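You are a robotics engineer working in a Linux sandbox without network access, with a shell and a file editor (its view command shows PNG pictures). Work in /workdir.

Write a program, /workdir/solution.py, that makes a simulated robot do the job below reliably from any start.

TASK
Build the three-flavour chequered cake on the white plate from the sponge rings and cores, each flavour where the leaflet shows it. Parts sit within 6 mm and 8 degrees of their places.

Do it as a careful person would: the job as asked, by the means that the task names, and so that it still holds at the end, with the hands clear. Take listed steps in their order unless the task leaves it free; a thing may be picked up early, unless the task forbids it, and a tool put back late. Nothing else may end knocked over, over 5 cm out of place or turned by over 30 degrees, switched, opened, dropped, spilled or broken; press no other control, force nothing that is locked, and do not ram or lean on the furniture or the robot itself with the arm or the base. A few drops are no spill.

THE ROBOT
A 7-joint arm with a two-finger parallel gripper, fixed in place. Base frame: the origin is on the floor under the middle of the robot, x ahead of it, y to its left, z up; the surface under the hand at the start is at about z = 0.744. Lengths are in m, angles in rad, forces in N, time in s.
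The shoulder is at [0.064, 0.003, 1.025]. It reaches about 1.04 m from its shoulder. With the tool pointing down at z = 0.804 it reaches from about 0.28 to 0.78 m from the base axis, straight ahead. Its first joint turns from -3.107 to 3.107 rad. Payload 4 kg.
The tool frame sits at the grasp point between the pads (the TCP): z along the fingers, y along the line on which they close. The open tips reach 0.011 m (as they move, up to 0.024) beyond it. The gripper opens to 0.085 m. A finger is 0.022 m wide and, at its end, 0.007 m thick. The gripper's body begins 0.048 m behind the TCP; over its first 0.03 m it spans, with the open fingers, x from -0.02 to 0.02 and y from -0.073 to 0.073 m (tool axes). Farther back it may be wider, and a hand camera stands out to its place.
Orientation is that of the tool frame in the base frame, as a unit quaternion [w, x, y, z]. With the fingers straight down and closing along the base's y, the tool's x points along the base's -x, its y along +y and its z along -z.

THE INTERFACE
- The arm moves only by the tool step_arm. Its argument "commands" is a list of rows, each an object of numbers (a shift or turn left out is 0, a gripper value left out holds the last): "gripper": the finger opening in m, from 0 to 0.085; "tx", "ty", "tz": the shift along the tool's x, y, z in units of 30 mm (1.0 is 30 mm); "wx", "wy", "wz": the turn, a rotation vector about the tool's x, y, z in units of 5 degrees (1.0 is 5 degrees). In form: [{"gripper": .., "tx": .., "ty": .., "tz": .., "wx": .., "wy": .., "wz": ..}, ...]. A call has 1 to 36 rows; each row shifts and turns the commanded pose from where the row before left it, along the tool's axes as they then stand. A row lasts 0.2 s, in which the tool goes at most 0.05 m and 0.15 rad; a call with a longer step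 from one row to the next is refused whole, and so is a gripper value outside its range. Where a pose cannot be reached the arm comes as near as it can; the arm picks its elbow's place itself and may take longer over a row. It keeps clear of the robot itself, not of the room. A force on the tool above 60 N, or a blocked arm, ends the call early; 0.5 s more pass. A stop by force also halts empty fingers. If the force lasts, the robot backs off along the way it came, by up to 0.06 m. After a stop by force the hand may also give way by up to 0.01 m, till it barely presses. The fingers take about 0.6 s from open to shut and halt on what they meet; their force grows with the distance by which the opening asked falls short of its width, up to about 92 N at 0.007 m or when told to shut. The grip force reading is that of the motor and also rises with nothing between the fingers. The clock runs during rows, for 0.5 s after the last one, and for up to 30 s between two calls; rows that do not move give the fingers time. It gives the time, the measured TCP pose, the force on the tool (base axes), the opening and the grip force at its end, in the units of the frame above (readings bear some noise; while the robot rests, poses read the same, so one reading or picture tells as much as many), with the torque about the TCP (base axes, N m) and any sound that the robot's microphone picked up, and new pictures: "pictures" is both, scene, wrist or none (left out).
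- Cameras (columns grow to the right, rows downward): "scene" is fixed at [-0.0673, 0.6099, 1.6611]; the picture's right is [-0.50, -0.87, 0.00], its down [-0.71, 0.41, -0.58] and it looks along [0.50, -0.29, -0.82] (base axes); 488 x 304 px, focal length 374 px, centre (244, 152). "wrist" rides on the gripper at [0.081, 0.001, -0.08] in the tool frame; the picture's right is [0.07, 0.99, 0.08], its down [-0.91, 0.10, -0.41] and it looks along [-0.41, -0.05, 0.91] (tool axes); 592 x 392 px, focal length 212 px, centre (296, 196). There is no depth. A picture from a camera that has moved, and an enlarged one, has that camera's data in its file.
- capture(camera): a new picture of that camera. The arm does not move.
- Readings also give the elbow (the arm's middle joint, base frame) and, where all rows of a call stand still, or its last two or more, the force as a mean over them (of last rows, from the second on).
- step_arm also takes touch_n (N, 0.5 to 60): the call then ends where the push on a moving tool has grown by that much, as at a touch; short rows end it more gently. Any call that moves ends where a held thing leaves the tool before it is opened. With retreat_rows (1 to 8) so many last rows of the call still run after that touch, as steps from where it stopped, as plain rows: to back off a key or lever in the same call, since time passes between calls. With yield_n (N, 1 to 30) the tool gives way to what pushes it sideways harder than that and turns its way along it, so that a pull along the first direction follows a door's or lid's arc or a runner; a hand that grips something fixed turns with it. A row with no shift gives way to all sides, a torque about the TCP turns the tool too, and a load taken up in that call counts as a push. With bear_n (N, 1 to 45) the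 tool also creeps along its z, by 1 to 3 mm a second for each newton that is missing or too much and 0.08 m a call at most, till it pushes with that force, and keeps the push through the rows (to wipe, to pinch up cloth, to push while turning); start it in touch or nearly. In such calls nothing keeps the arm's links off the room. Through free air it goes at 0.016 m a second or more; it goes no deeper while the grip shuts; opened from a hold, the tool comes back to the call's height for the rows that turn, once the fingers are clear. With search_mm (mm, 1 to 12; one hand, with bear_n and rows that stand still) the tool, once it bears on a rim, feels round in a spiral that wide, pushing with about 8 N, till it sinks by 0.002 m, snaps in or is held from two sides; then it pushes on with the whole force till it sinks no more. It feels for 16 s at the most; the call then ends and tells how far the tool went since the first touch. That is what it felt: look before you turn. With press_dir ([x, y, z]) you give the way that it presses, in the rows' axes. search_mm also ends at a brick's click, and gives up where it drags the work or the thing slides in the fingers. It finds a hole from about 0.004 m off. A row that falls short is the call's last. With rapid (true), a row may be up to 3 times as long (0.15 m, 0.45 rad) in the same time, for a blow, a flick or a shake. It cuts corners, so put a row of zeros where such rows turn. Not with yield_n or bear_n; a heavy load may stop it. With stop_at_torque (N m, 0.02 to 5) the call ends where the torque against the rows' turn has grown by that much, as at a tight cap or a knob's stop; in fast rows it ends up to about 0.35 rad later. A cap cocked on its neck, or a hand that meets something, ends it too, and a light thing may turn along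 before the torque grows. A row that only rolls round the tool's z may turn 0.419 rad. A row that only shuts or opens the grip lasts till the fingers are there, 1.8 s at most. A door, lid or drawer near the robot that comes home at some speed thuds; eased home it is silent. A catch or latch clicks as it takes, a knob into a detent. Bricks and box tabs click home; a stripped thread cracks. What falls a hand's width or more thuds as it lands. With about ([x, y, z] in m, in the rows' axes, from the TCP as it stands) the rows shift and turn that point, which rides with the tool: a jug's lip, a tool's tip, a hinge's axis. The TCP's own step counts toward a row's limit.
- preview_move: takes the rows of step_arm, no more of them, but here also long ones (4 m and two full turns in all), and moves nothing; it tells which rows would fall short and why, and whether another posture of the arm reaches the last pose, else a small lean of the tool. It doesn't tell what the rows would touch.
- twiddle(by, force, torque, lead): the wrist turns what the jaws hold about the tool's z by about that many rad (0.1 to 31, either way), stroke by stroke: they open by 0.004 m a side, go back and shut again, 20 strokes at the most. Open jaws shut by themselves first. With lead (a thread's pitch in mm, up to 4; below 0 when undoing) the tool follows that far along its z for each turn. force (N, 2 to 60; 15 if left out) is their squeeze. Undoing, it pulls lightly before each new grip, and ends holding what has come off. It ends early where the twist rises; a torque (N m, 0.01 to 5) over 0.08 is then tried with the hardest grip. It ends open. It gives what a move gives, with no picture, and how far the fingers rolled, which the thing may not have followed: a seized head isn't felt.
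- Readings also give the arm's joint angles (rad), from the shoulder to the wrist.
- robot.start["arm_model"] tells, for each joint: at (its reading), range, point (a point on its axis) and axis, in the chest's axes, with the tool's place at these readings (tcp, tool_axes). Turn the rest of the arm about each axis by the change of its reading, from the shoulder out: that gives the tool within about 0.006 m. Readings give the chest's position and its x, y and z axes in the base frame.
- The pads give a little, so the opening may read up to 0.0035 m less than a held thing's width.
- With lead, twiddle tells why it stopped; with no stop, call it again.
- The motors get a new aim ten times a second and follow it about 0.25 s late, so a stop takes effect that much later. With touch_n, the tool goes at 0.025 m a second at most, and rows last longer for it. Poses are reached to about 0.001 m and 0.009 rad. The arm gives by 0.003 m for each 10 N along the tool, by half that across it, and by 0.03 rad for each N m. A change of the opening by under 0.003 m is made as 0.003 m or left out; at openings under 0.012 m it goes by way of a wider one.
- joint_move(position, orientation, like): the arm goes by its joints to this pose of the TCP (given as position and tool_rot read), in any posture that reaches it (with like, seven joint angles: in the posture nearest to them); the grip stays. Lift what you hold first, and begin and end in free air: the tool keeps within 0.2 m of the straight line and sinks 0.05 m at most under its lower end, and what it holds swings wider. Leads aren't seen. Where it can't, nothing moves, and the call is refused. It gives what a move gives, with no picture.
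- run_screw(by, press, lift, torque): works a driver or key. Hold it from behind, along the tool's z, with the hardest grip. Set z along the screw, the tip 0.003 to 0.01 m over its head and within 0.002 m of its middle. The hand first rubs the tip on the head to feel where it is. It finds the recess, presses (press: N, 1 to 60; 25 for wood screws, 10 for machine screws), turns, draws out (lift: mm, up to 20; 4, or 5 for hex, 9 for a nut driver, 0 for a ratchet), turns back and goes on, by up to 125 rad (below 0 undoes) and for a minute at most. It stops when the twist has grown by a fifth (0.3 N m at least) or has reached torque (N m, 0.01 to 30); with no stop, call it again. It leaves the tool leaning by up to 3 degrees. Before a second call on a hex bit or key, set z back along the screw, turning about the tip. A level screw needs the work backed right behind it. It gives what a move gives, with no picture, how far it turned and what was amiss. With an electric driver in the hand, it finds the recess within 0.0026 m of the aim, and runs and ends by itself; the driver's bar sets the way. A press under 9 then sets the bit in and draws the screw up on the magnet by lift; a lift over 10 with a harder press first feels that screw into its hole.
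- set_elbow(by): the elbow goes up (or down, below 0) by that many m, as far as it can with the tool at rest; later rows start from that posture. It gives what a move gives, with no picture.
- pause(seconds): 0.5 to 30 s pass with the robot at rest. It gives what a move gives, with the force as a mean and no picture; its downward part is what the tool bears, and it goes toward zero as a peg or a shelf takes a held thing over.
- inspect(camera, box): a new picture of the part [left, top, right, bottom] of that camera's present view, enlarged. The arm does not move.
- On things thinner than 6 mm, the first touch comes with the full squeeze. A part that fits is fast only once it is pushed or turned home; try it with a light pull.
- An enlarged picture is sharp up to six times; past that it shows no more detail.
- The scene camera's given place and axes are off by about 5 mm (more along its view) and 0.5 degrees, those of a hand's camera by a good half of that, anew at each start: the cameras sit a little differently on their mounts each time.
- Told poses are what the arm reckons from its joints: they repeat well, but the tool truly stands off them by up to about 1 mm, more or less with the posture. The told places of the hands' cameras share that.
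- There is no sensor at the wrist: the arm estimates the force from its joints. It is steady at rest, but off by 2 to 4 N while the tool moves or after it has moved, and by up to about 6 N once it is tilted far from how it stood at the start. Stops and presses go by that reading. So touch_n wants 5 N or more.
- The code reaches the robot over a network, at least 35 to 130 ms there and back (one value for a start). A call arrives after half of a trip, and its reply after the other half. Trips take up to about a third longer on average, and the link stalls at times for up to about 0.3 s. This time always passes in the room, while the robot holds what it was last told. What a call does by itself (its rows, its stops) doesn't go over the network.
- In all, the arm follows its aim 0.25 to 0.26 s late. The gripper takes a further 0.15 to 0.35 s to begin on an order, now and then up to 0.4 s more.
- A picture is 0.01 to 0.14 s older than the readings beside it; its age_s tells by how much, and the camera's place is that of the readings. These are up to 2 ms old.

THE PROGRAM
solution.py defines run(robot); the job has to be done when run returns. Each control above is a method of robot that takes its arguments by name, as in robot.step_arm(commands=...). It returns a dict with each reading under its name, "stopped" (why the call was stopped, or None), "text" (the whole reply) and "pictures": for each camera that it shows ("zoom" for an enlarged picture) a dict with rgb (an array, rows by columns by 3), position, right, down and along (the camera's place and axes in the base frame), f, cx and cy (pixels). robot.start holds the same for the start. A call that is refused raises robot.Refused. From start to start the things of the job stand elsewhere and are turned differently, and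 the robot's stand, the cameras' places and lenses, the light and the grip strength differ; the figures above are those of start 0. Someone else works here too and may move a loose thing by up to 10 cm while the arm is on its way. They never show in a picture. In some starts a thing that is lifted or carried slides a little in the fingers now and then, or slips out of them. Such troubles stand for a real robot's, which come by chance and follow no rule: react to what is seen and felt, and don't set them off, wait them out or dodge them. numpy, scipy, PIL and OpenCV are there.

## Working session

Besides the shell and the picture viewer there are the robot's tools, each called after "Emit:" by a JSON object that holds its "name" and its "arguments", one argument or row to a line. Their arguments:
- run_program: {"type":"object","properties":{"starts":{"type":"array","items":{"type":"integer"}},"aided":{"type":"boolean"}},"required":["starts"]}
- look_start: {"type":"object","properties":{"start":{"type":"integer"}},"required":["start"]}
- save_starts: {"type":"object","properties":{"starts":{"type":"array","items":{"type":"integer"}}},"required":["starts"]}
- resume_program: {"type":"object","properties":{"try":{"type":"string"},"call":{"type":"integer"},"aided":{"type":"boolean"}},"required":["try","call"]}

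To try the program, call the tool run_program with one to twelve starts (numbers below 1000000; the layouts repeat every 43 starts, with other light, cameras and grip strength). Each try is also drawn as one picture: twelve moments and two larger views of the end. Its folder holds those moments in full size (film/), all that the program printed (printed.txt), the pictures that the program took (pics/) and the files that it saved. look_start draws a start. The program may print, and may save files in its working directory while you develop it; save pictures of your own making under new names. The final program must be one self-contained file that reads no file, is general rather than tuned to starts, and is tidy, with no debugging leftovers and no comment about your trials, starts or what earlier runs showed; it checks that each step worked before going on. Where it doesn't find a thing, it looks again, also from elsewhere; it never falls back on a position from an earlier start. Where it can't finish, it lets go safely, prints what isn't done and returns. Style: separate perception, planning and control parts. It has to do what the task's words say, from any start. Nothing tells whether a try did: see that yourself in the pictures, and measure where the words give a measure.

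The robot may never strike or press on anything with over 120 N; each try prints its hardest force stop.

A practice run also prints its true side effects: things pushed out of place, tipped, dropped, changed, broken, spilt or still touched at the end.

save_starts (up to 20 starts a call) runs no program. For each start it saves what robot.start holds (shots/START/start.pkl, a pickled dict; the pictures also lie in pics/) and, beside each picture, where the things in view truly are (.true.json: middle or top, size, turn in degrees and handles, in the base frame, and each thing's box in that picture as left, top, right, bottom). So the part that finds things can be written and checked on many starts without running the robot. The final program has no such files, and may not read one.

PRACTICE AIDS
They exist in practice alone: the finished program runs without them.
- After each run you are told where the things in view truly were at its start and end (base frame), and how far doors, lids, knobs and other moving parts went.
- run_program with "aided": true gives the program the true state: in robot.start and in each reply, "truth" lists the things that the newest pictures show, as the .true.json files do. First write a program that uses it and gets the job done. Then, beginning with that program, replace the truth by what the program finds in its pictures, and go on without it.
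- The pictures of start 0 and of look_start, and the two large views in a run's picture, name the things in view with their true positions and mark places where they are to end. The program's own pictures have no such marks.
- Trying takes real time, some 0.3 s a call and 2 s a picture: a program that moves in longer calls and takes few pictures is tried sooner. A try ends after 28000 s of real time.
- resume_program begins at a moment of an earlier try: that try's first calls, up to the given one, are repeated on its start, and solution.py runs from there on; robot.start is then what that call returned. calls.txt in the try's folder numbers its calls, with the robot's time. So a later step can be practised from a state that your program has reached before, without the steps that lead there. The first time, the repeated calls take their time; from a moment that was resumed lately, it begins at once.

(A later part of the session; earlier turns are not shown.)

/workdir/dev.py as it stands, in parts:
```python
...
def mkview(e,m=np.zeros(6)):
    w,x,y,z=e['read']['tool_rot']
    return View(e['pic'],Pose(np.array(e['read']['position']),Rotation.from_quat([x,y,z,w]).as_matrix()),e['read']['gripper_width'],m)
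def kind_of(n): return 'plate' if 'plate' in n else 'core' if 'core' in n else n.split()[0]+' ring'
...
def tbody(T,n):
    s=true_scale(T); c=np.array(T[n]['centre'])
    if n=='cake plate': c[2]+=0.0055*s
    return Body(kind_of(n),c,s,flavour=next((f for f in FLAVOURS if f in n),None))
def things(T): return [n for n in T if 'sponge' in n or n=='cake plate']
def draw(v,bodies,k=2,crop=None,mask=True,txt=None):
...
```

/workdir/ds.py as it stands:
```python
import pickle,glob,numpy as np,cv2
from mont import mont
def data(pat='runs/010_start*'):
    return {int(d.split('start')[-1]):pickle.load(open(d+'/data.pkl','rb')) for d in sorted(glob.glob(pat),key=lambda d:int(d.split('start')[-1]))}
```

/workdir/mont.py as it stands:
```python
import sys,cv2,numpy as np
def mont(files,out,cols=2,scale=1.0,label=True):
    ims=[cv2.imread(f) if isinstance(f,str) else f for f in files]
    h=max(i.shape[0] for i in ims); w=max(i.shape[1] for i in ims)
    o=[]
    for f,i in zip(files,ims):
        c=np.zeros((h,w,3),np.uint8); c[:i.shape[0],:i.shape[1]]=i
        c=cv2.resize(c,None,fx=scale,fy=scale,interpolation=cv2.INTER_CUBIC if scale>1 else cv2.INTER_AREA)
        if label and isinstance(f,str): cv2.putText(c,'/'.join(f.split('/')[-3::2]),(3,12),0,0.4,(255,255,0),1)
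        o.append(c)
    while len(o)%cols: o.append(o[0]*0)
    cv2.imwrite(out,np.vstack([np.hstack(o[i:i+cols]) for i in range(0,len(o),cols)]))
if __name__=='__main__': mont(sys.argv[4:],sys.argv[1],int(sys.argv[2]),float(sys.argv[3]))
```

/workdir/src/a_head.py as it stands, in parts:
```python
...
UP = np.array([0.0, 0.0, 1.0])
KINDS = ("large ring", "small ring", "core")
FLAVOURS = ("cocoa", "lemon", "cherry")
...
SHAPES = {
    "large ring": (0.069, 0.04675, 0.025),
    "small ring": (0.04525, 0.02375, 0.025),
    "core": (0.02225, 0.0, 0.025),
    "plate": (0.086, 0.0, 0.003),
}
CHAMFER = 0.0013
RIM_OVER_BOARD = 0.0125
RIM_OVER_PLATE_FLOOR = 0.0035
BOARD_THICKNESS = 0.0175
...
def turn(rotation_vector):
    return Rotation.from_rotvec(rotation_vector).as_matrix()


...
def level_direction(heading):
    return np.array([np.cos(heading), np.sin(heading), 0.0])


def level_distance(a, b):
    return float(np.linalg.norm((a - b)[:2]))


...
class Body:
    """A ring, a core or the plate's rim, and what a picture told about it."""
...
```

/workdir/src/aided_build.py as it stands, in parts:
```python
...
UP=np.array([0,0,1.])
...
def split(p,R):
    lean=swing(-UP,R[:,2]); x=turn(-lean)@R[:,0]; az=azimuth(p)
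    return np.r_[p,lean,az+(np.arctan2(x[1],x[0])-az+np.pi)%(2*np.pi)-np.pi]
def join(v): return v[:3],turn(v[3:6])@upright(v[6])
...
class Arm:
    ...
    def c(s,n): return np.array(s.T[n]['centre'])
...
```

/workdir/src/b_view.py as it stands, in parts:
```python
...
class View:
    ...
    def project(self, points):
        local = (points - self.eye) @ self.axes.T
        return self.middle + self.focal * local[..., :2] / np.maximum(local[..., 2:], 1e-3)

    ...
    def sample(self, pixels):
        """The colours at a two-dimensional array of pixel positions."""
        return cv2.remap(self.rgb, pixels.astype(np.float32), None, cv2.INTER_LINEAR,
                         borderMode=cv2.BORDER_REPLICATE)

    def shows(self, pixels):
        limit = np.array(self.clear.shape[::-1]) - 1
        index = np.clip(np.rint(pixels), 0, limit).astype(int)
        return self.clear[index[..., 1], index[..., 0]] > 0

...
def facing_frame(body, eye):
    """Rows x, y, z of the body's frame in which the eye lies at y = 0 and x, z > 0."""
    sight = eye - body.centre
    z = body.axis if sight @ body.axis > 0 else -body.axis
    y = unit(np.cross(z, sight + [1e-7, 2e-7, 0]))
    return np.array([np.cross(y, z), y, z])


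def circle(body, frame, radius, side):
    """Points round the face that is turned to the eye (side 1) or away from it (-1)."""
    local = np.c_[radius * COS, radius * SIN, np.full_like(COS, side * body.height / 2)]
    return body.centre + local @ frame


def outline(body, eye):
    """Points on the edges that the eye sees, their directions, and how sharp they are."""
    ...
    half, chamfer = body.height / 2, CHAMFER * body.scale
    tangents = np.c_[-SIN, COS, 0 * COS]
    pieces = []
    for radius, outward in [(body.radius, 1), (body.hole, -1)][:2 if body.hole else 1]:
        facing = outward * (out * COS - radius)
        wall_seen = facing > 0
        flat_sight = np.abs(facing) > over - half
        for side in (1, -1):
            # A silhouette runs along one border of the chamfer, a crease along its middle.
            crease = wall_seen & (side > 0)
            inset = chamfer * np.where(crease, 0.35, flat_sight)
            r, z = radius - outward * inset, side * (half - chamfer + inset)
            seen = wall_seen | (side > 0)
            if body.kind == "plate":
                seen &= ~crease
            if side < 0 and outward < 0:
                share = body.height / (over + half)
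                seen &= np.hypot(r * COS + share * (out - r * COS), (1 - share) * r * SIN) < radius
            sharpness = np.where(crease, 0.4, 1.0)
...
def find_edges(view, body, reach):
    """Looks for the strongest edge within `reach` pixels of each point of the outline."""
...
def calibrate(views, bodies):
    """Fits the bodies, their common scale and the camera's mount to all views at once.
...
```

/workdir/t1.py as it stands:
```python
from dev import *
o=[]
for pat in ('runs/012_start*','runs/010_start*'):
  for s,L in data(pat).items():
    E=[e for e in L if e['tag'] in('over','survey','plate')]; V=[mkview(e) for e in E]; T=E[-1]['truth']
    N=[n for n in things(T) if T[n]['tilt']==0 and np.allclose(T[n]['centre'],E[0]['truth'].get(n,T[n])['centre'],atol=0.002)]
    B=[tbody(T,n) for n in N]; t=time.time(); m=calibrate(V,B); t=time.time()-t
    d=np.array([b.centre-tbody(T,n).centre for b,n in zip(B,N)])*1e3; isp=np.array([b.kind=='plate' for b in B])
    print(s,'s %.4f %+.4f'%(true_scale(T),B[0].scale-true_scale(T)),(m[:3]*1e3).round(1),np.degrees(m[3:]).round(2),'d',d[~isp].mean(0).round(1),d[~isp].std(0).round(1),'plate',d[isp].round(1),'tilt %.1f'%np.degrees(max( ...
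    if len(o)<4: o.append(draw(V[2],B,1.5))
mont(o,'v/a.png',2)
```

```bash
cd /workdir && python3 - <<'EOF'
s=open('src/a_head.py').read()
s=s.replace('(0.069, 0.04675, 0.025)','(0.069, 0.0461, 0.025)').replace('(0.04525, 0.02375, 0.025)','(0.0452, 0.0231, 0.025)').replace('(0.02225, 0.0, 0.025)','(0.02215, 0.0, 0.025)').replace('RIM_OVER_BOARD = 0.0125','RIM_OVER_BOARD = 0.0135').replace('RIM_OVER_PLATE_FLOOR = 0.0035','RIM_OVER_PLATE_FLOOR = 0.0045')
open('src/a_head.py','w').write(s)
s=open('src/b_view.py').read()
s=s.replace("""            # A silhouette runs along one border of the chamfer, a crease along its middle.
""","""            # The slope of the line of sight decides which border of the chamfer shows.
""").replace("inset = chamfer * np.where(crease, 0.35, flat_sight)","inset = chamfer * (flat_sight & ~crease)")
open('src/b_view.py','w').write(s)
EOF
sed -i "s#for pat in (.*#for pat in ('runs/013_start*',):#; s#if len(o)<4: o.append(draw(V\[2\],B,1.5))#if s==54: o=[draw(v,B,1) for v in V+[mkview(e) for e in L if e['tag']=='leaf']]#; s#mont(o,'v/a.png',2)#mont(o,'v/a.png',3)#" t1.py; python3 t1.py; grep -v '\[\]$' runs/013_start*/printed.txt | grep move | cut -c1-250
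```

```text
2 s 0.9550 -0.0031 [-2.   0.6 -4. ] [ 0.13 -0.05 -0.01] d [-0.   0.4 -0.3] [0.3 0.2 0.3] plate [[-0.1  0.2  0.8]] tilt 0.8 sup 0.83 0.5s
4 s 0.9485 -0.0035 [ 2.5 -6.3  0.1] [-0.14  0.08  0.04] d [0.  0.1 0. ] [0.3 0.3 0.2] plate [[-0.1 -0.4  1.4]] tilt 1.0 sup 0.86 0.6s
6 s 1.0065 +0.0009 [ 1.6  2.6 -0.9] [ 0.06 -0.14  0.09] d [ 0.4 -0.2 -0.3] [0.3 0.7 0.2] plate [[ 0.3 -0.3  0.3]] tilt 1.1 sup 0.91 0.5s
8 s 0.9869 -0.0002 [-1.6  1.7 -2.6] [ 0.14 -0.14  0.19] d [-0.2  0.   0.4] [0.2 0.3 0.2] plate [[-0.3  0.1  2.3]] tilt 2.6 sup 0.89 0.5s
13 s 1.0581 -0.0020 [-1.2 -1.8 -3.9] [-0.14 -0.02 -0.32] d [-0.1 -0.8 -0.4] [0.4 0.3 0.6] plate [[-0.  -1.1  1.6]] tilt 1.6 sup 0.87 0.5s
15 s 0.9579 -0.0001 [-1.2  2.7 -6.2] [-0.08  0.03 -0.12] d [ 0.2 -0.3 -0.6] [0.4 0.5 0.5] plate [[-0.3 -0.5  2.2]] tilt 1.0 sup 0.81 0.5s
23 s 0.9419 +0.0018 [-2.5  1.7  1.4] [ 0.02  0.14 -0.09] d [0.4 0.5 0.2] [0.3 0.5 0.1] plate [[0.  0.7 1.2]] tilt 0.8 sup 0.91 0.5s
46 s 0.9644 +0.0015 [-2.1  0.1 -1.7] [-0.11 -0.18 -0.06] d [-0.5 -0.1 -0.2] [0.3 0.7 0.2] plate [[-0.   0.4  0.8]] tilt 2.0 sup 0.75 0.5s
50 s 1.0131 -0.0032 [ 2.6  1.1 -4.2] [-0.25  0.01  0.25] d [-0.1  0.2  0.1] [0.2 0.4 0.3] plate [[-0.7  0.8  1.2]] tilt 1.2 sup 0.83 0.5s
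54 s 1.0261 -0.0016 [-1.4  0.1  5.5] [-0.04  0.16 -0.08] d [-0.1  0.1  0.1] [0.5 0.3 0.2] plate [[-0.3  0.5  0.7]] tilt 0.7 sup 0.86 0.4s
57 s 1.0131 +0.0002 [ 1.9  0.9 -0.9] [-0.1  -0.15 -0.12] d [-0.4 -0.2 -0.7] [0.3 0.3 0.4] plate [[-0.7 -0.1  1. ]] tilt 0.9 sup 0.88 0.5s
70 s 0.9224 -0.0001 [-1.2  0.8 -5.8] [ 0.23  0.19 -0.31] d [ 0.  -0.1 -0.1] [0.3 0.4 0.2] plate [[-0.4 -0.3  1. ]] tilt 0.7 sup 0.86 0.5s
```

View /workdir/v/a.png

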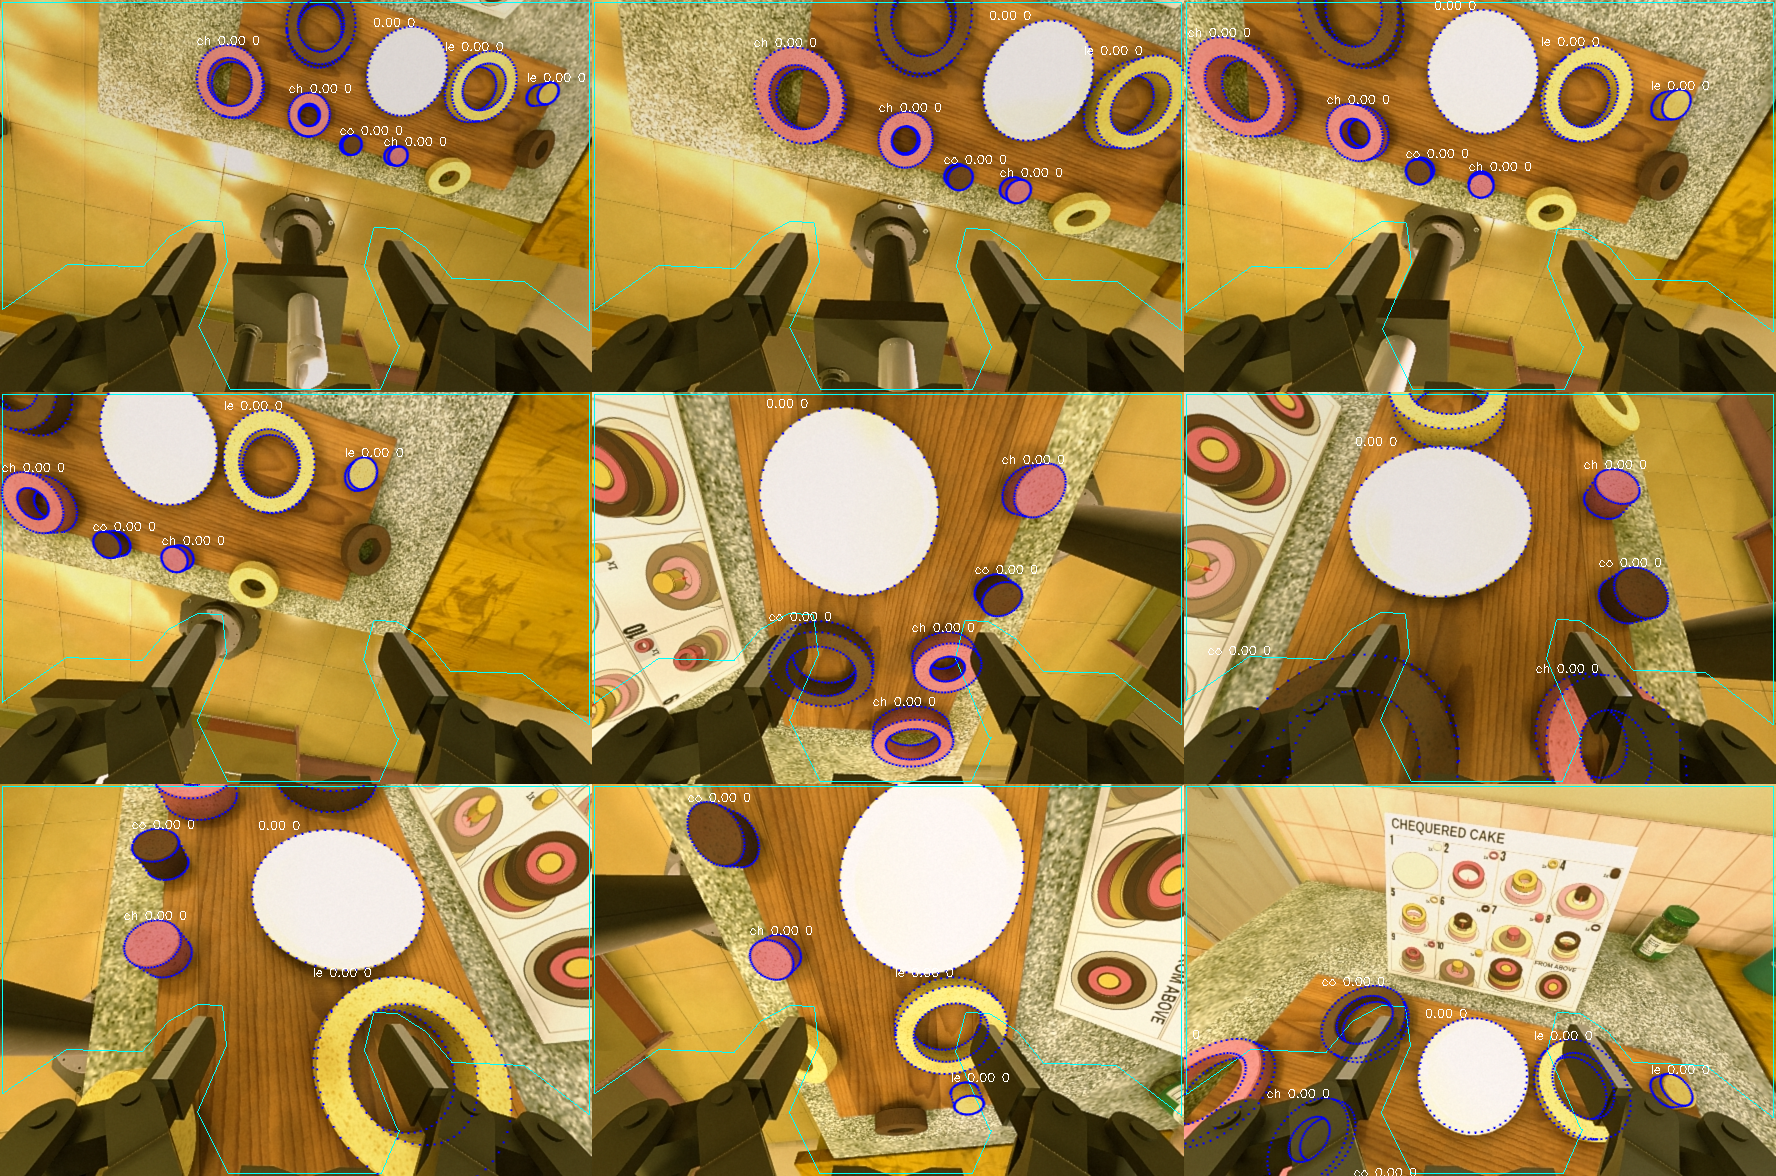

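```bash
cd /workdir && cat > src/c_find.py <<'EOF'
# ---- Finding the plate and the parts --------------------------------------------------

WORK_AREA = np.array([[0.2, -0.8], [1.0, 0.85]])
MAP_CELL = 0.0016
WELL_SUPPORTED = 0.5


class RoundnessMap:
    """The edges of a view, laid onto a level plane, in which circles can be looked for."""

    def __init__(self, view, z):
        xs, ys = (np.arange(low, high, MAP_CELL) for low, high in WORK_AREA.T)
        self.points = np.dstack(np.broadcast_arrays(xs[:, None], ys, z))
        pixels = view.project(self.points)
        colours = cv2.GaussianBlur(view.sample(pixels), (0, 0), 1.0) + 12
        brightness = np.linalg.norm(colours, axis=2, keepdims=True)
        hue = colours / brightness
        dx, dy = ((change - 0.65 * hue * (change * hue).sum(2, keepdims=True)) / brightness
                  for change in np.gradient(colours, axis=(0, 1)))
        tensor = np.dstack([(dx * dx - dy * dy).sum(2), (2 * dx * dy).sum(2),
                            (dx * dx + dy * dy).sum(2)])
        tensor = cv2.GaussianBlur(tensor, (0, 0), 1.0) * view.shows(pixels)[..., None]
        self.directions = tensor[..., :2] / (tensor[..., 2:] + (0.6 * CLEAR_EDGE) ** 2)

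    def centres(self, radii, count):
        """The likeliest middles of concentric circles with these radii."""
        size = int(max(radii) / MAP_CELL) + 4
        x, y = np.mgrid[-size:size + 1, -size:size + 1] * MAP_CELL
        band = sum(np.exp(-0.5 * ((np.hypot(x, y) - r) / MAP_CELL) ** 2) for r in radii if r)
        kernel = band / band.sum() * np.exp(2j * np.arctan2(y, x))
        score = (cv2.filter2D(self.directions[..., 0], -1, kernel.real)
                 + cv2.filter2D(self.directions[..., 1], -1, kernel.imag))
        peaks = (score == cv2.dilate(score, np.ones((9, 9)))) & (score > 0.12)
        return self.points[peaks][np.argsort(-score[peaks])[:count]]


def share_shown(view, body):
    return view.shows(view.project(outline(body, view.eye)[0])).mean()


def face_colours(view, body):
    """The colours of the face that a body turns to the camera."""
    frame = facing_frame(body, view.eye)
    radii = body.hole + np.array([0.3, 0.5, 0.7]) * (body.radius - body.hole)
    pixels = view.project(np.array([circle(body, frame, radius, 1) for radius in radii]))
    return view.sample(pixels)[view.shows(pixels)]


def measure(views, guess, **looseness):
    """Fits a body to the views that show it, and notes their support and its colour."""
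    views = [view for view in views if share_shown(view, guess) > 0.25]
    if not views:
        return replace(guess, support=0.0)
    body = fit(views, guess, **looseness)
    shares = np.array([share_shown(view, body) for view in views]) + 1e-6
    support = np.average([find_edges(view, body, 3).support for view in views], weights=shares)
    colours = np.vstack([face_colours(view, body) for view in views])
    return replace(body, support=float(support), axis=body.axis * np.copysign(1, body.axis[2]),
                   colour=np.median(colours, axis=0) if len(colours) else guess.colour)


def best_supported(bodies):
    return max(bodies, key=lambda body: body.support, default=None)


def tipped_guesses(body):
    """The ways in which a part may lean on an edge or lie on its side."""
    tilts = {"large ring": (0.2,), "small ring": (0.35,), "core": (0.6, np.pi / 2)}[body.kind]
    return [replace(body, axis=turn(tilt * level_direction(heading)) @ UP)
            for tilt in tilts for heading in np.linspace(0, 2 * np.pi, 7, endpoint=False)]


def find_plate(view, rim_level):
    """The white plate in one view, with the scale that fits it, or None."""
    chart = RoundnessMap(view, rim_level)
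    plates = [measure([view], Body("plate", centre, scale), tilt=0.01)
              for scale in np.arange(0.88, 1.13, 0.04)
              for centre in chart.centres([SHAPES["plate"][0] * scale], 3)]
    plate = best_supported(plate for plate in plates
                           if plate.support > WELL_SUPPORTED and is_white(view, plate))
    if plate is None:
        return None
    stretch = (rim_level - view.eye[2]) / (plate.centre[2] - view.eye[2])
    return replace(plate, centre=view.eye + stretch * (plate.centre - view.eye),
                   scale=stretch * plate.scale)


def is_white(view, body):
    colours = face_colours(view, body)
    return np.mean((colours.min(1) > 0.5 * colours.max(1)) & (colours.max(1) > 110)) > 0.8


def find_parts(views, top_level, scale):
    """The rings and cores on which at least two of the views agree."""
    charts = [RoundnessMap(view, top_level) for view in views]
    found = []

    def unclaimed(body):
        return all(level_distance(body.centre, other.centre) > 0.8 * (body.radius + other.radius)
                   for other in found)

    def claim(bodies, least):
        for body in sorted(bodies, key=lambda b: -b.support - 0.2 * bool(b.hole)):
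            if (body.support > least and unclaimed(body)
                    and -0.04 < body.centre[2] - top_level < 0.03
                    and sum(share_shown(view, body) > 0.4 for view in views) > 1):
                found.append(body)

    guesses = []
    for kind, (view, chart) in product(KINDS, zip(views, charts)):
        radius, hole, height = np.array(SHAPES[kind]) * scale
        guesses += [(view, Body(kind, centre - UP * height / 2, scale))
                    for centre in chart.centres([radius, hole], 10 if hole else 24)]
    flat = [measure([view], guess) for view, guess in guesses]
    flat = [measure(views, body) for body in flat if body.support > 0.4]
    claim(flat, 0.7)
    tipped = [best_supported(measure([view], lean) for lean in tipped_guesses(guess))
              for view, guess in guesses if unclaimed(guess)]
    tipped = [measure(views, lean) for body in tipped if body.support > WELL_SUPPORTED
              for lean in [body] + tipped_guesses(body)]
    claim(flat + tipped, 0.35)
    return found


EOF
cat > t3.py <<'EOF'
from dev import *
import pickle
from multiprocessing import Pool
cv2.setNumThreads(1)
def one(a):
    s,L=a
    E=[e for e in L if e['tag'] in('home','over','survey','plate')]; V=[mkview(e) for e in E]; T=E[-1]['truth']
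    t=time.time(); pl=find_plate(V[0],0.77); t0=time.time()-t
    if pl is None: return f'{s} no plate',None,[]
    s0=pl.scale; m=calibrate(V,[pl]); tp=tbody(T,'cake plate')
    S=[v for v,e in zip(V,E) if e['tag'] in('home','over','survey')]
    t=time.time(); B=find_parts(S,pl.centre[2]+(0.025-0.0135)*pl.scale,pl.scale); t=time.time()-t
    r='%d pl %.2f s0 %+.3f s %+.4f d %s %.1fs %.1fs |'%(s,pl.support,s0-tp.scale,pl.scale-tp.scale,((pl.centre-tp.centre)*1e3).round(1),t0,t); left=list(B); C=[]
    for n in sorted(things(T),key=lambda n:kind_of(n)+n):
        if 'plate' in n: continue
        tb=tbody(T,n); c=[b for b in B if b.kind==tb.kind and np.linalg.norm(b.centre-tb.centre)<0.008]
        if c:
            left.remove(c[0]); r+=' %.2f'%c[0].support+('(%d/%d)'%(np.degrees(c[0].tilt),T[n]['tilt']) if T[n]['tilt']>2 or c[0].tilt>0.1 else ''); C.append((s,tb.kind,tb.flavour,c[0].colour))
        else: r+=' MISS[%s %d]'%(n,T[n]['tilt'])
    r+=' FP '+' '.join('%s %.2f'%(b.kind[:2],b.support) for b in left[:4])
    return r,draw(V[0],B,1),C
J=[x for pat in ('runs/010_start*','runs/013_start*') for x in data(pat).items()]
R=Pool(2).map(one,J)
for r in R: print(r[0])
mont([r[1] for r in R if r[1] is not None][:12],'v/a.png',3); pickle.dump(sum([r[2] for r in R],[]),open('col.pkl','wb'))
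EOF
export OMP_NUM_THREADS=1 OPENBLAS_NUM_THREADS=1; time python3 t3.py
```

```text
0 pl 0.99 s0 +0.021 s -0.0011 d [-0.4  0.2  4.7] 0.5s 14.0s | 0.92 0.94 MISS[lemon sponge core 0] 0.89 0.89 0.87 0.81 0.88 0.90 FP co 0.97 co 0.64 co 0.63 co 0.60
1 pl 0.99 s0 +0.001 s +0.0004 d [ 0.4 -0.1 -0.2] 0.4s 11.3s | 0.81 0.82 0.85 0.87 0.80 0.88 0.85 0.82 0.82 FP co 0.55 co 0.50 co 0.49 co 0.49
3 pl 0.99 s0 +0.001 s +0.0011 d [-0.4  0.6  3. ] 0.4s 19.2s | 0.92(26/26) 0.88 0.84 0.88 0.79 0.91 0.90 0.67 0.91 FP co 0.63 co 0.59 co 0.58 co 0.57
5 pl 0.99 s0 -0.002 s +0.0028 d [-0.7  0.5  1.3] 0.5s 11.2s | 0.90 0.83(36/33) 0.74 0.83(10/10) 0.83 0.84 0.83 0.88(14/14) 0.84 FP co 0.46 co 0.44 co 0.44 co 0.43
7 pl 1.00 s0 +0.014 s -0.0019 d [-0.1  0.7  0.3] 0.4s 15.6s | 0.93(27/28) 0.92 0.73 0.91 0.84 0.89 0.91 0.84 0.86 FP co 0.62 co 0.59 co 0.58 co 0.56
11 pl 1.00 s0 +0.009 s +0.0011 d [ 1.  -0.6 -0.7] 0.4s 11.9s | 0.90 0.89 0.75 0.84 0.75 0.88 0.87 0.88(20/20) 0.89(21/22) FP co 0.52 co 0.49 co 0.48 co 0.47
12 pl 0.98 s0 +0.006 s +0.0023 d [-0.9 -0.1  1. ] 0.5s 10.2s | 0.89 0.81 0.87 0.85(12/12) 0.82 0.77 0.80 0.85(15/15) 0.77 FP co 0.52 co 0.51 co 0.51 co 0.48
14 pl 1.00 s0 +0.016 s +0.0050 d [ 0.5  0.2 -1.6] 0.4s 10.7s | 0.88 0.78 0.86 0.88 0.84 0.85 0.83 0.85(19/18) 0.83 FP co 0.44 co 0.42 co 0.41 co 0.40
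16 pl 1.00 s0 +0.010 s -0.0005 d [-0.2 -1.2  5. ] 0.4s 11.6s | 0.90(44/44) 0.88 0.85 0.86 0.86 0.88 0.83 0.90 0.87 FP co 0.58 co 0.49 co 0.49 co 0.49
17 pl 0.99 s0 +0.043 s +0.0117 d [-0.4 -0.2 -1.6] 0.4s 17.7s | 0.80 0.70 0.82 0.80 0.62 0.80 0.78 0.75 0.66 FP co 0.62 co 0.46 co 0.45 co 0.45
22 pl 0.98 s0 -0.007 s +0.0049 d [ 1.3 -0.1 -5.4] 0.4s 12.6s | 0.84 0.90 0.87 0.94(14/14) 0.82 0.84 0.89 0.84 0.84 FP co 0.60 co 0.57 co 0.55 co 0.54
27 pl 1.00 s0 -0.004 s +0.0046 d [ 1.3  0.2 -2.4] 0.4s 12.2s | 0.92 0.93 0.89(40/39) 0.86 0.83 0.87 0.87 0.83 0.82 FP co 0.65 co 0.58 co 0.53 co 0.48
2 pl 0.99 s0 +0.002 s +0.0020 d [0.1 0.3 0.6] 0.4s 19.2s | 0.87 0.83 0.79 0.89 0.85 MISS[large lemon sponge ring 0] 0.83 0.87 0.85 FP la 0.88 co 0.55 co 0.52 co 0.52
4 pl 1.00 s0 -0.011 s +0.0045 d [ 0.3 -0.4  1.5] 0.4s 22.9s | 0.81 0.73 0.80 0.80 0.68 0.78 0.73 0.81 0.78 FP co 0.73 sm 0.46 co 0.63 co 0.61
6 pl 1.00 s0 +0.011 s +0.0037 d [ 0.4 -0.3  0.3] 0.4s 25.7s | 0.76 0.88(26/25) 0.87 0.92(11/12) 0.84 0.86 0.80 0.83 0.86 FP co 0.76 sm 0.58 co 0.70 co 0.69
8 pl 0.99 s0 -0.008 s +0.0030 d [-0.2  0.1  2.3] 0.4s 20.2s | 0.89 0.85 0.87 0.92(13/13) 0.85 0.87 0.83 0.82 0.87 FP co 0.56 co 0.56 co 0.54 co 0.54
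13 pl 0.99 s0 -0.001 s +0.0032 d [ 0.3 -1.1  1.5] 0.4s 18.8s | 0.73(28/27) 0.86 0.89 0.92(13/14) 0.73 0.87 0.76 0.76 0.79 FP co 0.71 co 0.68 co 0.63 sm 0.43
15 pl 0.99 s0 -0.018 s +0.0084 d [ 0.1 -0.6  1.8] 0.4s 28.5s | 0.79(9/0) 0.81(8/0) 0.88(30/30) 0.78 0.78 0.80 0.76 0.69 0.73 FP co 0.73 sm 0.56 co 0.70 sm 0.47
23 pl 0.99 s0 +0.027 s +0.0056 d [0.2 0.7 1.2] 0.4s 22.7s | 0.91 0.89 0.94 0.89 0.86 0.88 0.80 0.88 0.91(23/23) FP co 0.59 co 0.56 co 0.53 co 0.52
46 pl 0.99 s0 -0.002 s +0.0063 d [0.2 0.4 0.7] 0.4s 20.0s | 0.87(34/35) 0.83 0.80 0.82 0.84 0.86 0.79 0.81 0.72 FP co 0.74 co 0.62 co 0.61 co 0.58
50 pl 1.00 s0 +0.016 s +0.0047 d [-0.3  0.8  1. ] 0.4s 17.6s | 0.97(35/36) 0.65 0.75 0.83 0.79 0.85 0.83 0.73 0.78 FP co 0.75 co 0.61 co 0.51 co 0.49
54 pl 0.99 s0 +0.020 s +0.0051 d [0.1 0.5 0.7] 0.4s 18.7s | 0.87 0.90 0.79 0.83 0.76 0.89 0.86 0.88(20/20) 0.91(22/22) FP co 0.66 co 0.54 co 0.52 co 0.51
57 pl 1.00 s0 +0.020 s +0.0064 d [-0.4 -0.2  1. ] 0.4s 18.7s | 0.87 0.85 0.86 0.89 MISS[large cocoa sponge ring 0] 0.83 0.74 0.86(19/18) 0.79 FP la 0.90 co 0.71 sm 0.48 co 0.62
70 pl 1.00 s0 -0.007 s +0.0035 d [-0.3 -0.4  0.9] 0.4s 17.6s | 0.92 0.88 0.86(46/45) 0.88 0.80 0.89 0.85 0.78 0.75 FP co 0.77 sm 0.53 la 0.44 co 0.55
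real	3m36.689s
user	6m57.693s
sys	0m2.177s
```

```bash
cd /workdir && export OMP_NUM_THREADS=1 OPENBLAS_NUM_THREADS=1; cat > t4.py <<'EOF'
from dev import *
import pickle,collections
rng=np.random.default_rng(0)
def rough(v,b):
    frame=facing_frame(b,v.eye); radii=b.hole+np.array([0.3,0.5,0.7])*(b.radius-b.hole)
    px=v.project(np.array([circle(b,frame,r,1) for r in radii])); ok=v.shows(px)
    a=v.sample(px).sum(2)+36; d=np.hypot(v.sample(px+[1,0]).sum(2)-v.sample(px-[1,0]).sum(2),v.sample(px+[0,1]).sum(2)-v.sample(px-[0,1]).sum(2))
    return np.median((d/a)[ok])
R=collections.defaultdict(list); C=[]
for pat in ('runs/010_start*','runs/013_start*','runs/012_start*'):
  for s,L in data(pat).items():
    for e in L:
        if e['tag'].split()[0] not in('home','over','survey','plate','look','near'): continue
        v=mkview(e); T=e['truth']
        for n in things(T):
            b=tbody(T,n)
            if share_shown(v,b)<0.8 or T[n]['tilt']>0 or (n!='cake plate' and level_distance(b.centre,tbody(T,'cake plate').centre)<0.03): continue
            b=measure([v],b,reaches=(6,3))
            if b.support<0.5: continue
            R[b.flavour].append(rough(v,b)); C.append((s,e['tag'],b.kind,b.flavour,b.colour,np.median(v.rgb[:200].reshape(-1,3),0)))
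        if e['tag']=='survey':
            b=Body('core',tbody(T,'cake plate').centre+[0.125,0,0])
            if share_shown(v,b)>0.8: R['granite'].append(rough(v,b)); C.append((s,e['tag'],'core','granite',np.median(face_colours(v,b),0),0))
            b=Body('core',tbody(T,'cake plate').centre+[-0.11,0.02,0])
            if share_shown(v,b)>0.8: R['wood'].append(rough(v,b)); C.append((s,e['tag'],'core','wood',np.median(face_colours(v,b),0),0))
for k in R: print(k,len(R[k]),np.percentile(R[k],[0,1,10,50,90,99,100]).round(3))
pickle.dump(C,open('col.pkl','wb'))
im=np.full((700,1800,3),255,np.uint8); col={'cocoa':(20,50,90),'lemon':(0,200,220),'cherry':(120,0,255),None:(255,100,0),'granite':(0,160,0),'wood':(0,0,0)}
for s,tag,k,f,c,_ in C:
    h,sa,va=cv2.cvtColor(c[None,None].astype('f4')/255,cv2.COLOR_RGB2HSV)[0,0]; h=(h+80)%360-80
    cv2.circle(im,(int((h+80)*5),int(680-va*650)),2,col[f],-1); cv2.circle(im,(900+int((h+80)*5),int(680-sa*650)),2,col[f],-1)
for h in range(-60,100,20):
    for o in (0,900): cv2.line(im,(o+(h+80)*5,0),(o+(h+80)*5,700),(200,200,200)); cv2.putText(im,str(h),(o+(h+80)*5,695),0,0.5,0)
for q in np.arange(0,1.01,.2): cv2.line(im,(0,int(680-q*650)),(1800,int(680-q*650)),(200,200,200)); cv2.putText(im,'%.1f'%q,(0,int(680-q*650)),0,0.5,0)
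cv2.imwrite('v/a.png',im)
EOF
python3 t4.py
```

```text
None 206 [0.002 0.002 0.003 0.007 0.012 0.053 0.074]
cocoa 570 [0.016 0.018 0.023 0.034 0.049 0.065 0.075]
lemon 512 [0.007 0.008 0.013 0.021 0.037 0.053 0.065]
cherry 529 [0.012 0.014 0.018 0.025 0.04  0.059 0.062]
wood 78 [0.034 0.035 0.059 0.078 0.116 0.131 0.15 ]
granite 25 [0.092 0.093 0.11  0.144 0.234 0.258 0.262]
```

View /workdir/v/a.png

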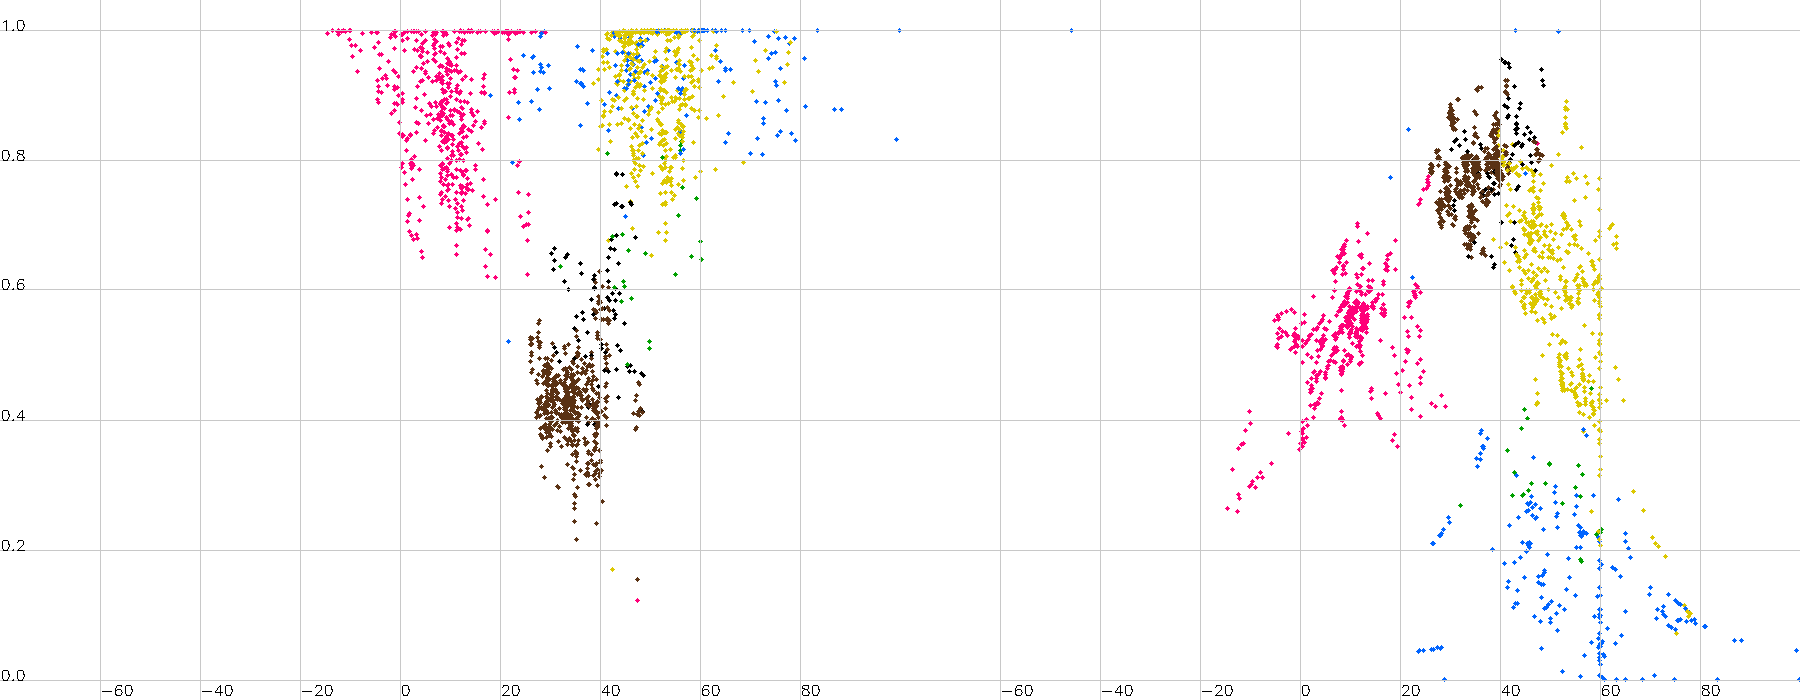

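```bash
cd /workdir && export OMP_NUM_THREADS=1 OPENBLAS_NUM_THREADS=1; python3 - <<'EOF'
s=open('src/c_find.py').read()
a=s.index('def face_colours'); b=s.index('def measure')
s=s[:a]+'''def face_pixels(view, body, shares=(0.3, 0.5, 0.7)):
    """Visible pixels round the near face, at shares of the way from its inner to its outer edge."""
    frame = facing_frame(body, view.eye)
    radii = body.hole + np.array(shares) * (body.radius - body.hole)
    pixels = view.project(np.vstack([circle(body, frame, radius, 1) for radius in radii]))
    return pixels[view.shows(pixels)]


def colours_at(view, pixels):
    return view.sample(pixels[None])[0] if len(pixels) else np.zeros((0, 3))


def stands_out(view, body):
    """Whether the body's face is smooth and of another colour than what lies around it."""
    face, around = face_pixels(view, body), face_pixels(view, body, (1.4, 1.7))
    if min(len(face), len(around)) < 30:
        return False
    inside, outside = (np.median(colours_at(view, pixels), axis=0) + 12
                       for pixels in (face, around))
    grain = np.hypot(*((colours_at(view, face + step) - colours_at(view, face - step)).sum(1)
                       for step in np.eye(2)))
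    ratio = np.log(inside / outside)
    return np.median(grain) < 0.1 * inside.sum() and np.hypot(ratio.std(), ratio.mean() / 3) > 0.06


'''+s[b:]
s=s.replace("colours = np.vstack([face_colours(view, body) for view in views])","colours = np.vstack([colours_at(view, face_pixels(view, body)) for view in views])")
s=s.replace("colours = face_colours(view, body)","colours = colours_at(view, face_pixels(view, body))")
s=s.replace("and sum(share_shown(view, body) > 0.4 for view in views) > 1):","and sum(stands_out(view, body) for view in views) > 1):")
s=s.replace("    flat = [measure([view], guess) for view, guess in guesses]","    guesses = [(view, guess) for view, guess in guesses if stands_out(view, guess)]\n    flat = [measure([view], guess) for view, guess in guesses]")
open('src/c_find.py','w').write(s)
EOF
sed -i "s#mont(\[r\[1\] for r in R if r\[1\] is not None\]\[:12\]#mont([r[1] for r in R if r[1] is not None][12:18]#" t3.py; time python3 t3.py | sed 's/ pl .*\] / /'
```

```text
0 0.89 0.89 0.87 0.81 0.88 0.90 FP co 0.97 co 0.52 co 0.46 co 0.40
1 0.4s 5.9s | 0.81 0.82 0.85 0.87 0.80 0.88 0.85 0.82 0.82 FP co 0.43 co 0.37
3 0.4s 7.2s | 0.92(26/26) 0.88 0.84 0.88 0.79 0.91 0.90 0.67 0.91 FP co 0.42 co 0.39 co 0.39 co 0.39
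5 0.5s 7.7s | 0.90 0.83(36/33) 0.74 0.83(10/10) 0.83 0.84 0.83 0.88(14/14) 0.84 FP co 0.38 co 0.35
7 0.4s 6.5s | 0.93(27/28) 0.92 0.73 0.91 0.84 0.89 0.91 0.84 0.86 FP co 0.47 co 0.42 co 0.42 co 0.41
11 0.4s 4.3s | 0.90 0.89 0.75 0.84 0.75 0.88 0.87 0.88(20/20) 0.89(21/22) FP co 0.39 co 0.35
12 0.4s 6.2s | 0.89 0.81 0.87 0.85(12/12) 0.82 0.77 0.80 0.85(15/15) 0.77 FP co 0.43 co 0.36
14 0.4s 7.9s | 0.88 0.78 0.86 0.88 0.84 0.85 0.83 0.85(19/18) 0.83 FP co 0.41 co 0.37 co 0.36
16 0.4s 8.5s | 0.90(44/44) 0.88 0.85 0.86 0.86 0.88 0.83 0.90 0.87 FP co 0.49 co 0.39 co 0.38 co 0.38
17 0.4s 13.6s | 0.80 0.70 0.82 0.80 0.62 0.80 0.78 0.75 0.66 FP co 0.36
22 0.4s 6.5s | 0.84 0.90 0.87 0.94(14/14) 0.82 0.84 0.89 0.84 0.84 FP co 0.49 co 0.46 co 0.40
27 0.86 0.83 0.87 0.87 0.83 0.82 FP co 0.66 co 0.43 co 0.43 co 0.41
2 0.83 0.87 0.85 FP la 0.88 co 0.46 co 0.46 co 0.42
4 0.4s 15.8s | 0.81 0.73 0.80 0.80 0.68 0.78 0.73 0.81 0.78 FP co 0.56 co 0.47 co 0.47 co 0.44
6 0.4s 15.1s | 0.76 0.88(26/25) 0.87 0.92(11/12) 0.84 0.86 0.80 0.83 0.86 FP sm 0.56 co 0.51 co 0.49 co 0.45
8 0.4s 10.4s | 0.89 0.85 0.87 0.92(13/13) 0.85 0.87 0.83 0.82 0.87 FP co 0.43 co 0.43
13 0.4s 13.7s | 0.73(28/27) 0.86 0.89 0.92(13/14) 0.73 0.87 0.76 0.76 0.79 FP sm 0.45 co 0.50 co 0.46 co 0.44
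15 0.4s 16.1s | 0.79(9/0) 0.81(8/0) 0.88(30/30) 0.78 0.78 0.80 0.76 0.69 0.73 FP sm 0.46 co 0.59 co 0.47 co 0.45
23 0.5s 16.4s | 0.91 0.89 0.94 0.89 0.86 0.88 0.80 0.88 0.91(23/23) FP co 0.48 co 0.47 co 0.47 co 0.46
46 0.4s 16.2s | 0.87(34/35) 0.83 0.80 0.82 0.84 0.86 0.79 0.81 0.71 FP co 0.53 co 0.48 co 0.46 co 0.45
50 0.4s 13.4s | 0.97(35/36) 0.65 0.75 0.83 0.79 0.85 0.83 0.73 0.78 FP sm 0.45 co 0.44 co 0.36
54 0.5s 12.2s | 0.87 0.90 0.79 0.83 0.76 0.89 0.86 0.88(20/20) 0.91(22/22) FP co 0.44 co 0.41
57 0.83 0.74 0.86(19/18) 0.79 FP la 0.90 co 0.48 co 0.36
70 0.5s 14.7s | 0.92 0.88 0.86(46/45) 0.88 0.80 0.89 0.85 0.78 0.75 FP sm 0.49 co 0.50 co 0.49 co 0.47
real	2m19.555s
user	4m31.081s
sys	0m1.758s
```

View /workdir/v/a.png

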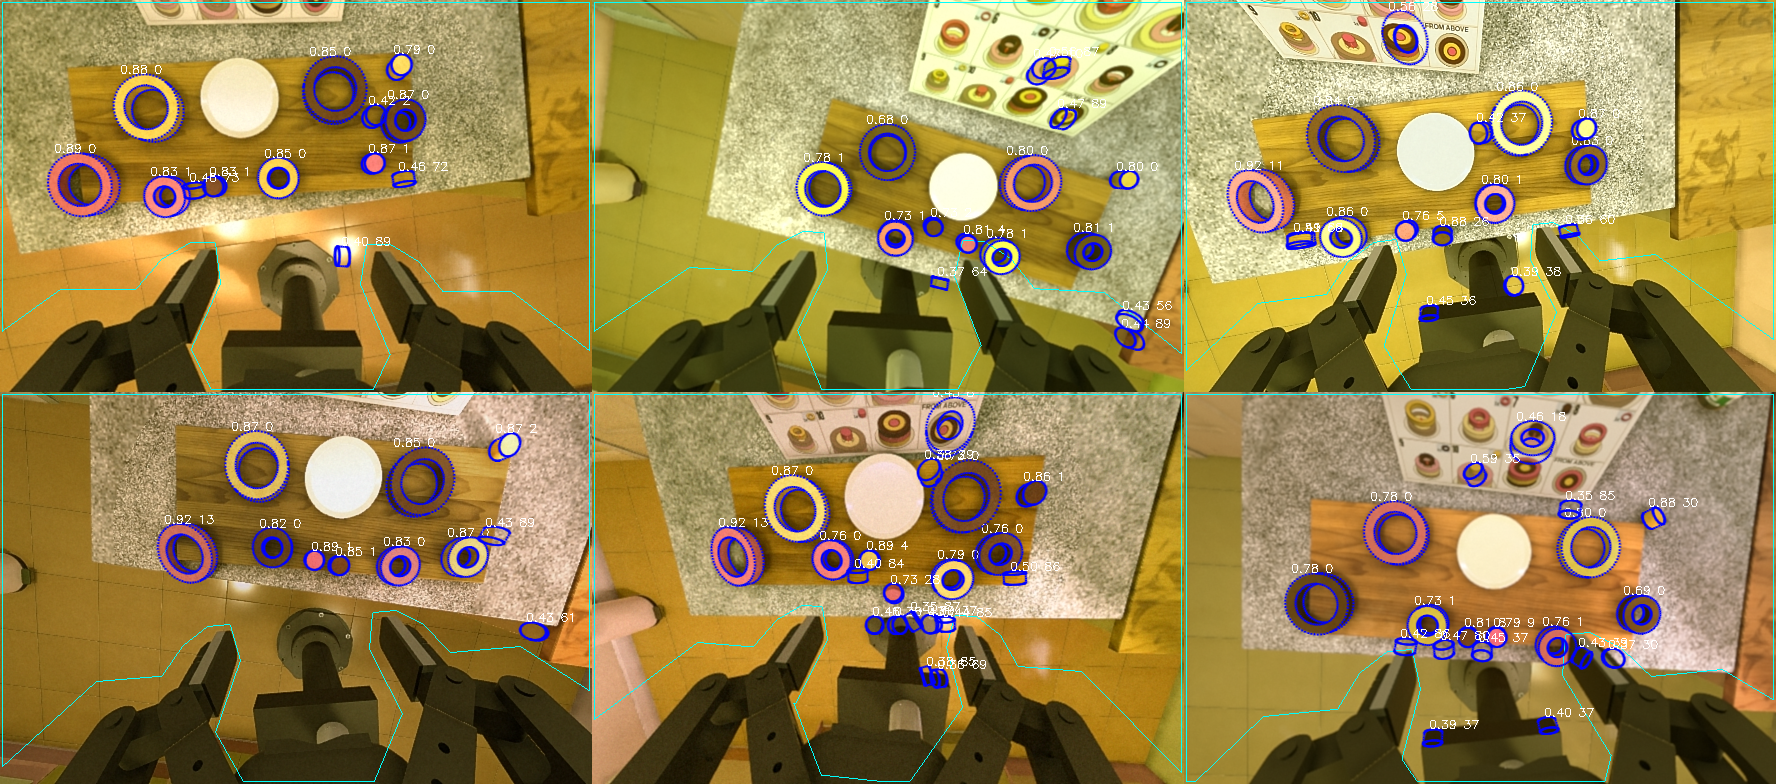

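```bash
cd /workdir && export OMP_NUM_THREADS=1 OPENBLAS_NUM_THREADS=1; sed -i 's/"plate": (0.086, 0.0, 0.003)/"plate": (0.0863, 0.0, 0.003)/; s/RIM_OVER_BOARD = 0.0135/RIM_OVER_BOARD = 0.013/; s/RIM_OVER_PLATE_FLOOR = 0.0045/RIM_OVER_PLATE_FLOOR = 0.004/' src/a_head.py; cat > t5.py <<'EOF'
from dev import *
from scipy.optimize import minimize
import pickle
J=[]
for pat in ('runs/013_start*','runs/010_start*'):
  for s,L in data(pat).items():
    E=[e for e in L if e['tag'].split()[0] in('home','over','survey','plate','near')]; V=[mkview(e) for e in E]; T=L[-1]['truth']
    N=[n for n in things(T) if T[n]['tilt']==0 and np.allclose(T[n]['centre'],E[0]['truth'].get(n,T[n])['centre'],atol=0.002)]
    B=[tbody(T,n) for n in N]; m=calibrate(V,B)
    J.append((s,T,V[0],[mkview(e,m) for e in L if e['tag'] in('leaf','leafzoom') and e['cam']!='scene']))
def rect(v,t,slope,u,w):
    c=np.array(t['centre']); y=np.radians(t['yaw']); right=level_direction(y); back=level_direction(y+np.pi/2)
    o=np.r_[c[:2],t['foot_top_z'][0]]-back*0.0965; up=back*np.cos(slope)+UP*np.sin(slope)
    return v.sample(v.project(o+u[None,:,None]*right+w[:,None,None]*up))
u=np.arange(-0.2,0.2,0.001); w=np.arange(0.2,0.01,-0.001)
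for j in (1,5):
    s,T,v0,(v1,v2)=J[j]; print(s,[(sl,round(float(np.corrcoef(rect(v0,T['cake leaflet'],np.radians(sl),u,w)[...,2].ravel(),rect(v1,T['cake leaflet'],np.radians(sl),u,w)[...,2].ravel())[0,1]),2)) for sl in range(52,68,2)])
u=np.arange(-0.225,0.225,0.0005); w=np.arange(0.32,-0.015,-0.0005); o=[]
for s,T,v0,(v1,v2) in J[:4]:
    im=rect(v2,T['cake leaflet'],np.radians(60),u,w)[:,:,::-1].astype('u1').copy()
    for x in np.arange(-0.2,0.21,0.05):
        for y in np.arange(0,0.31,0.05): cv2.drawMarker(im,(int(round((x+.225)/.0005)),int(round((.32-y)/.0005))),(255,0,0),0,8)
    o.append(im)
mont(o,'v/a.png',2)
pickle.dump([(s,T,[v.__dict__|{'tool':None} for v in vs]) for s,T,v0,vs in J],open('leafviews.pkl','wb'))
EOF
python3 t5.py
```

```text
4 [(52, 0.73), (54, 0.79), (56, 0.86), (58, 0.92), (60, 0.97), (62, 0.98), (64, 0.94), (66, 0.88)]
15 [(52, 0.83), (54, 0.87), (56, 0.91), (58, 0.94), (60, 0.97), (62, 0.97), (64, 0.95), (66, 0.91)]
```

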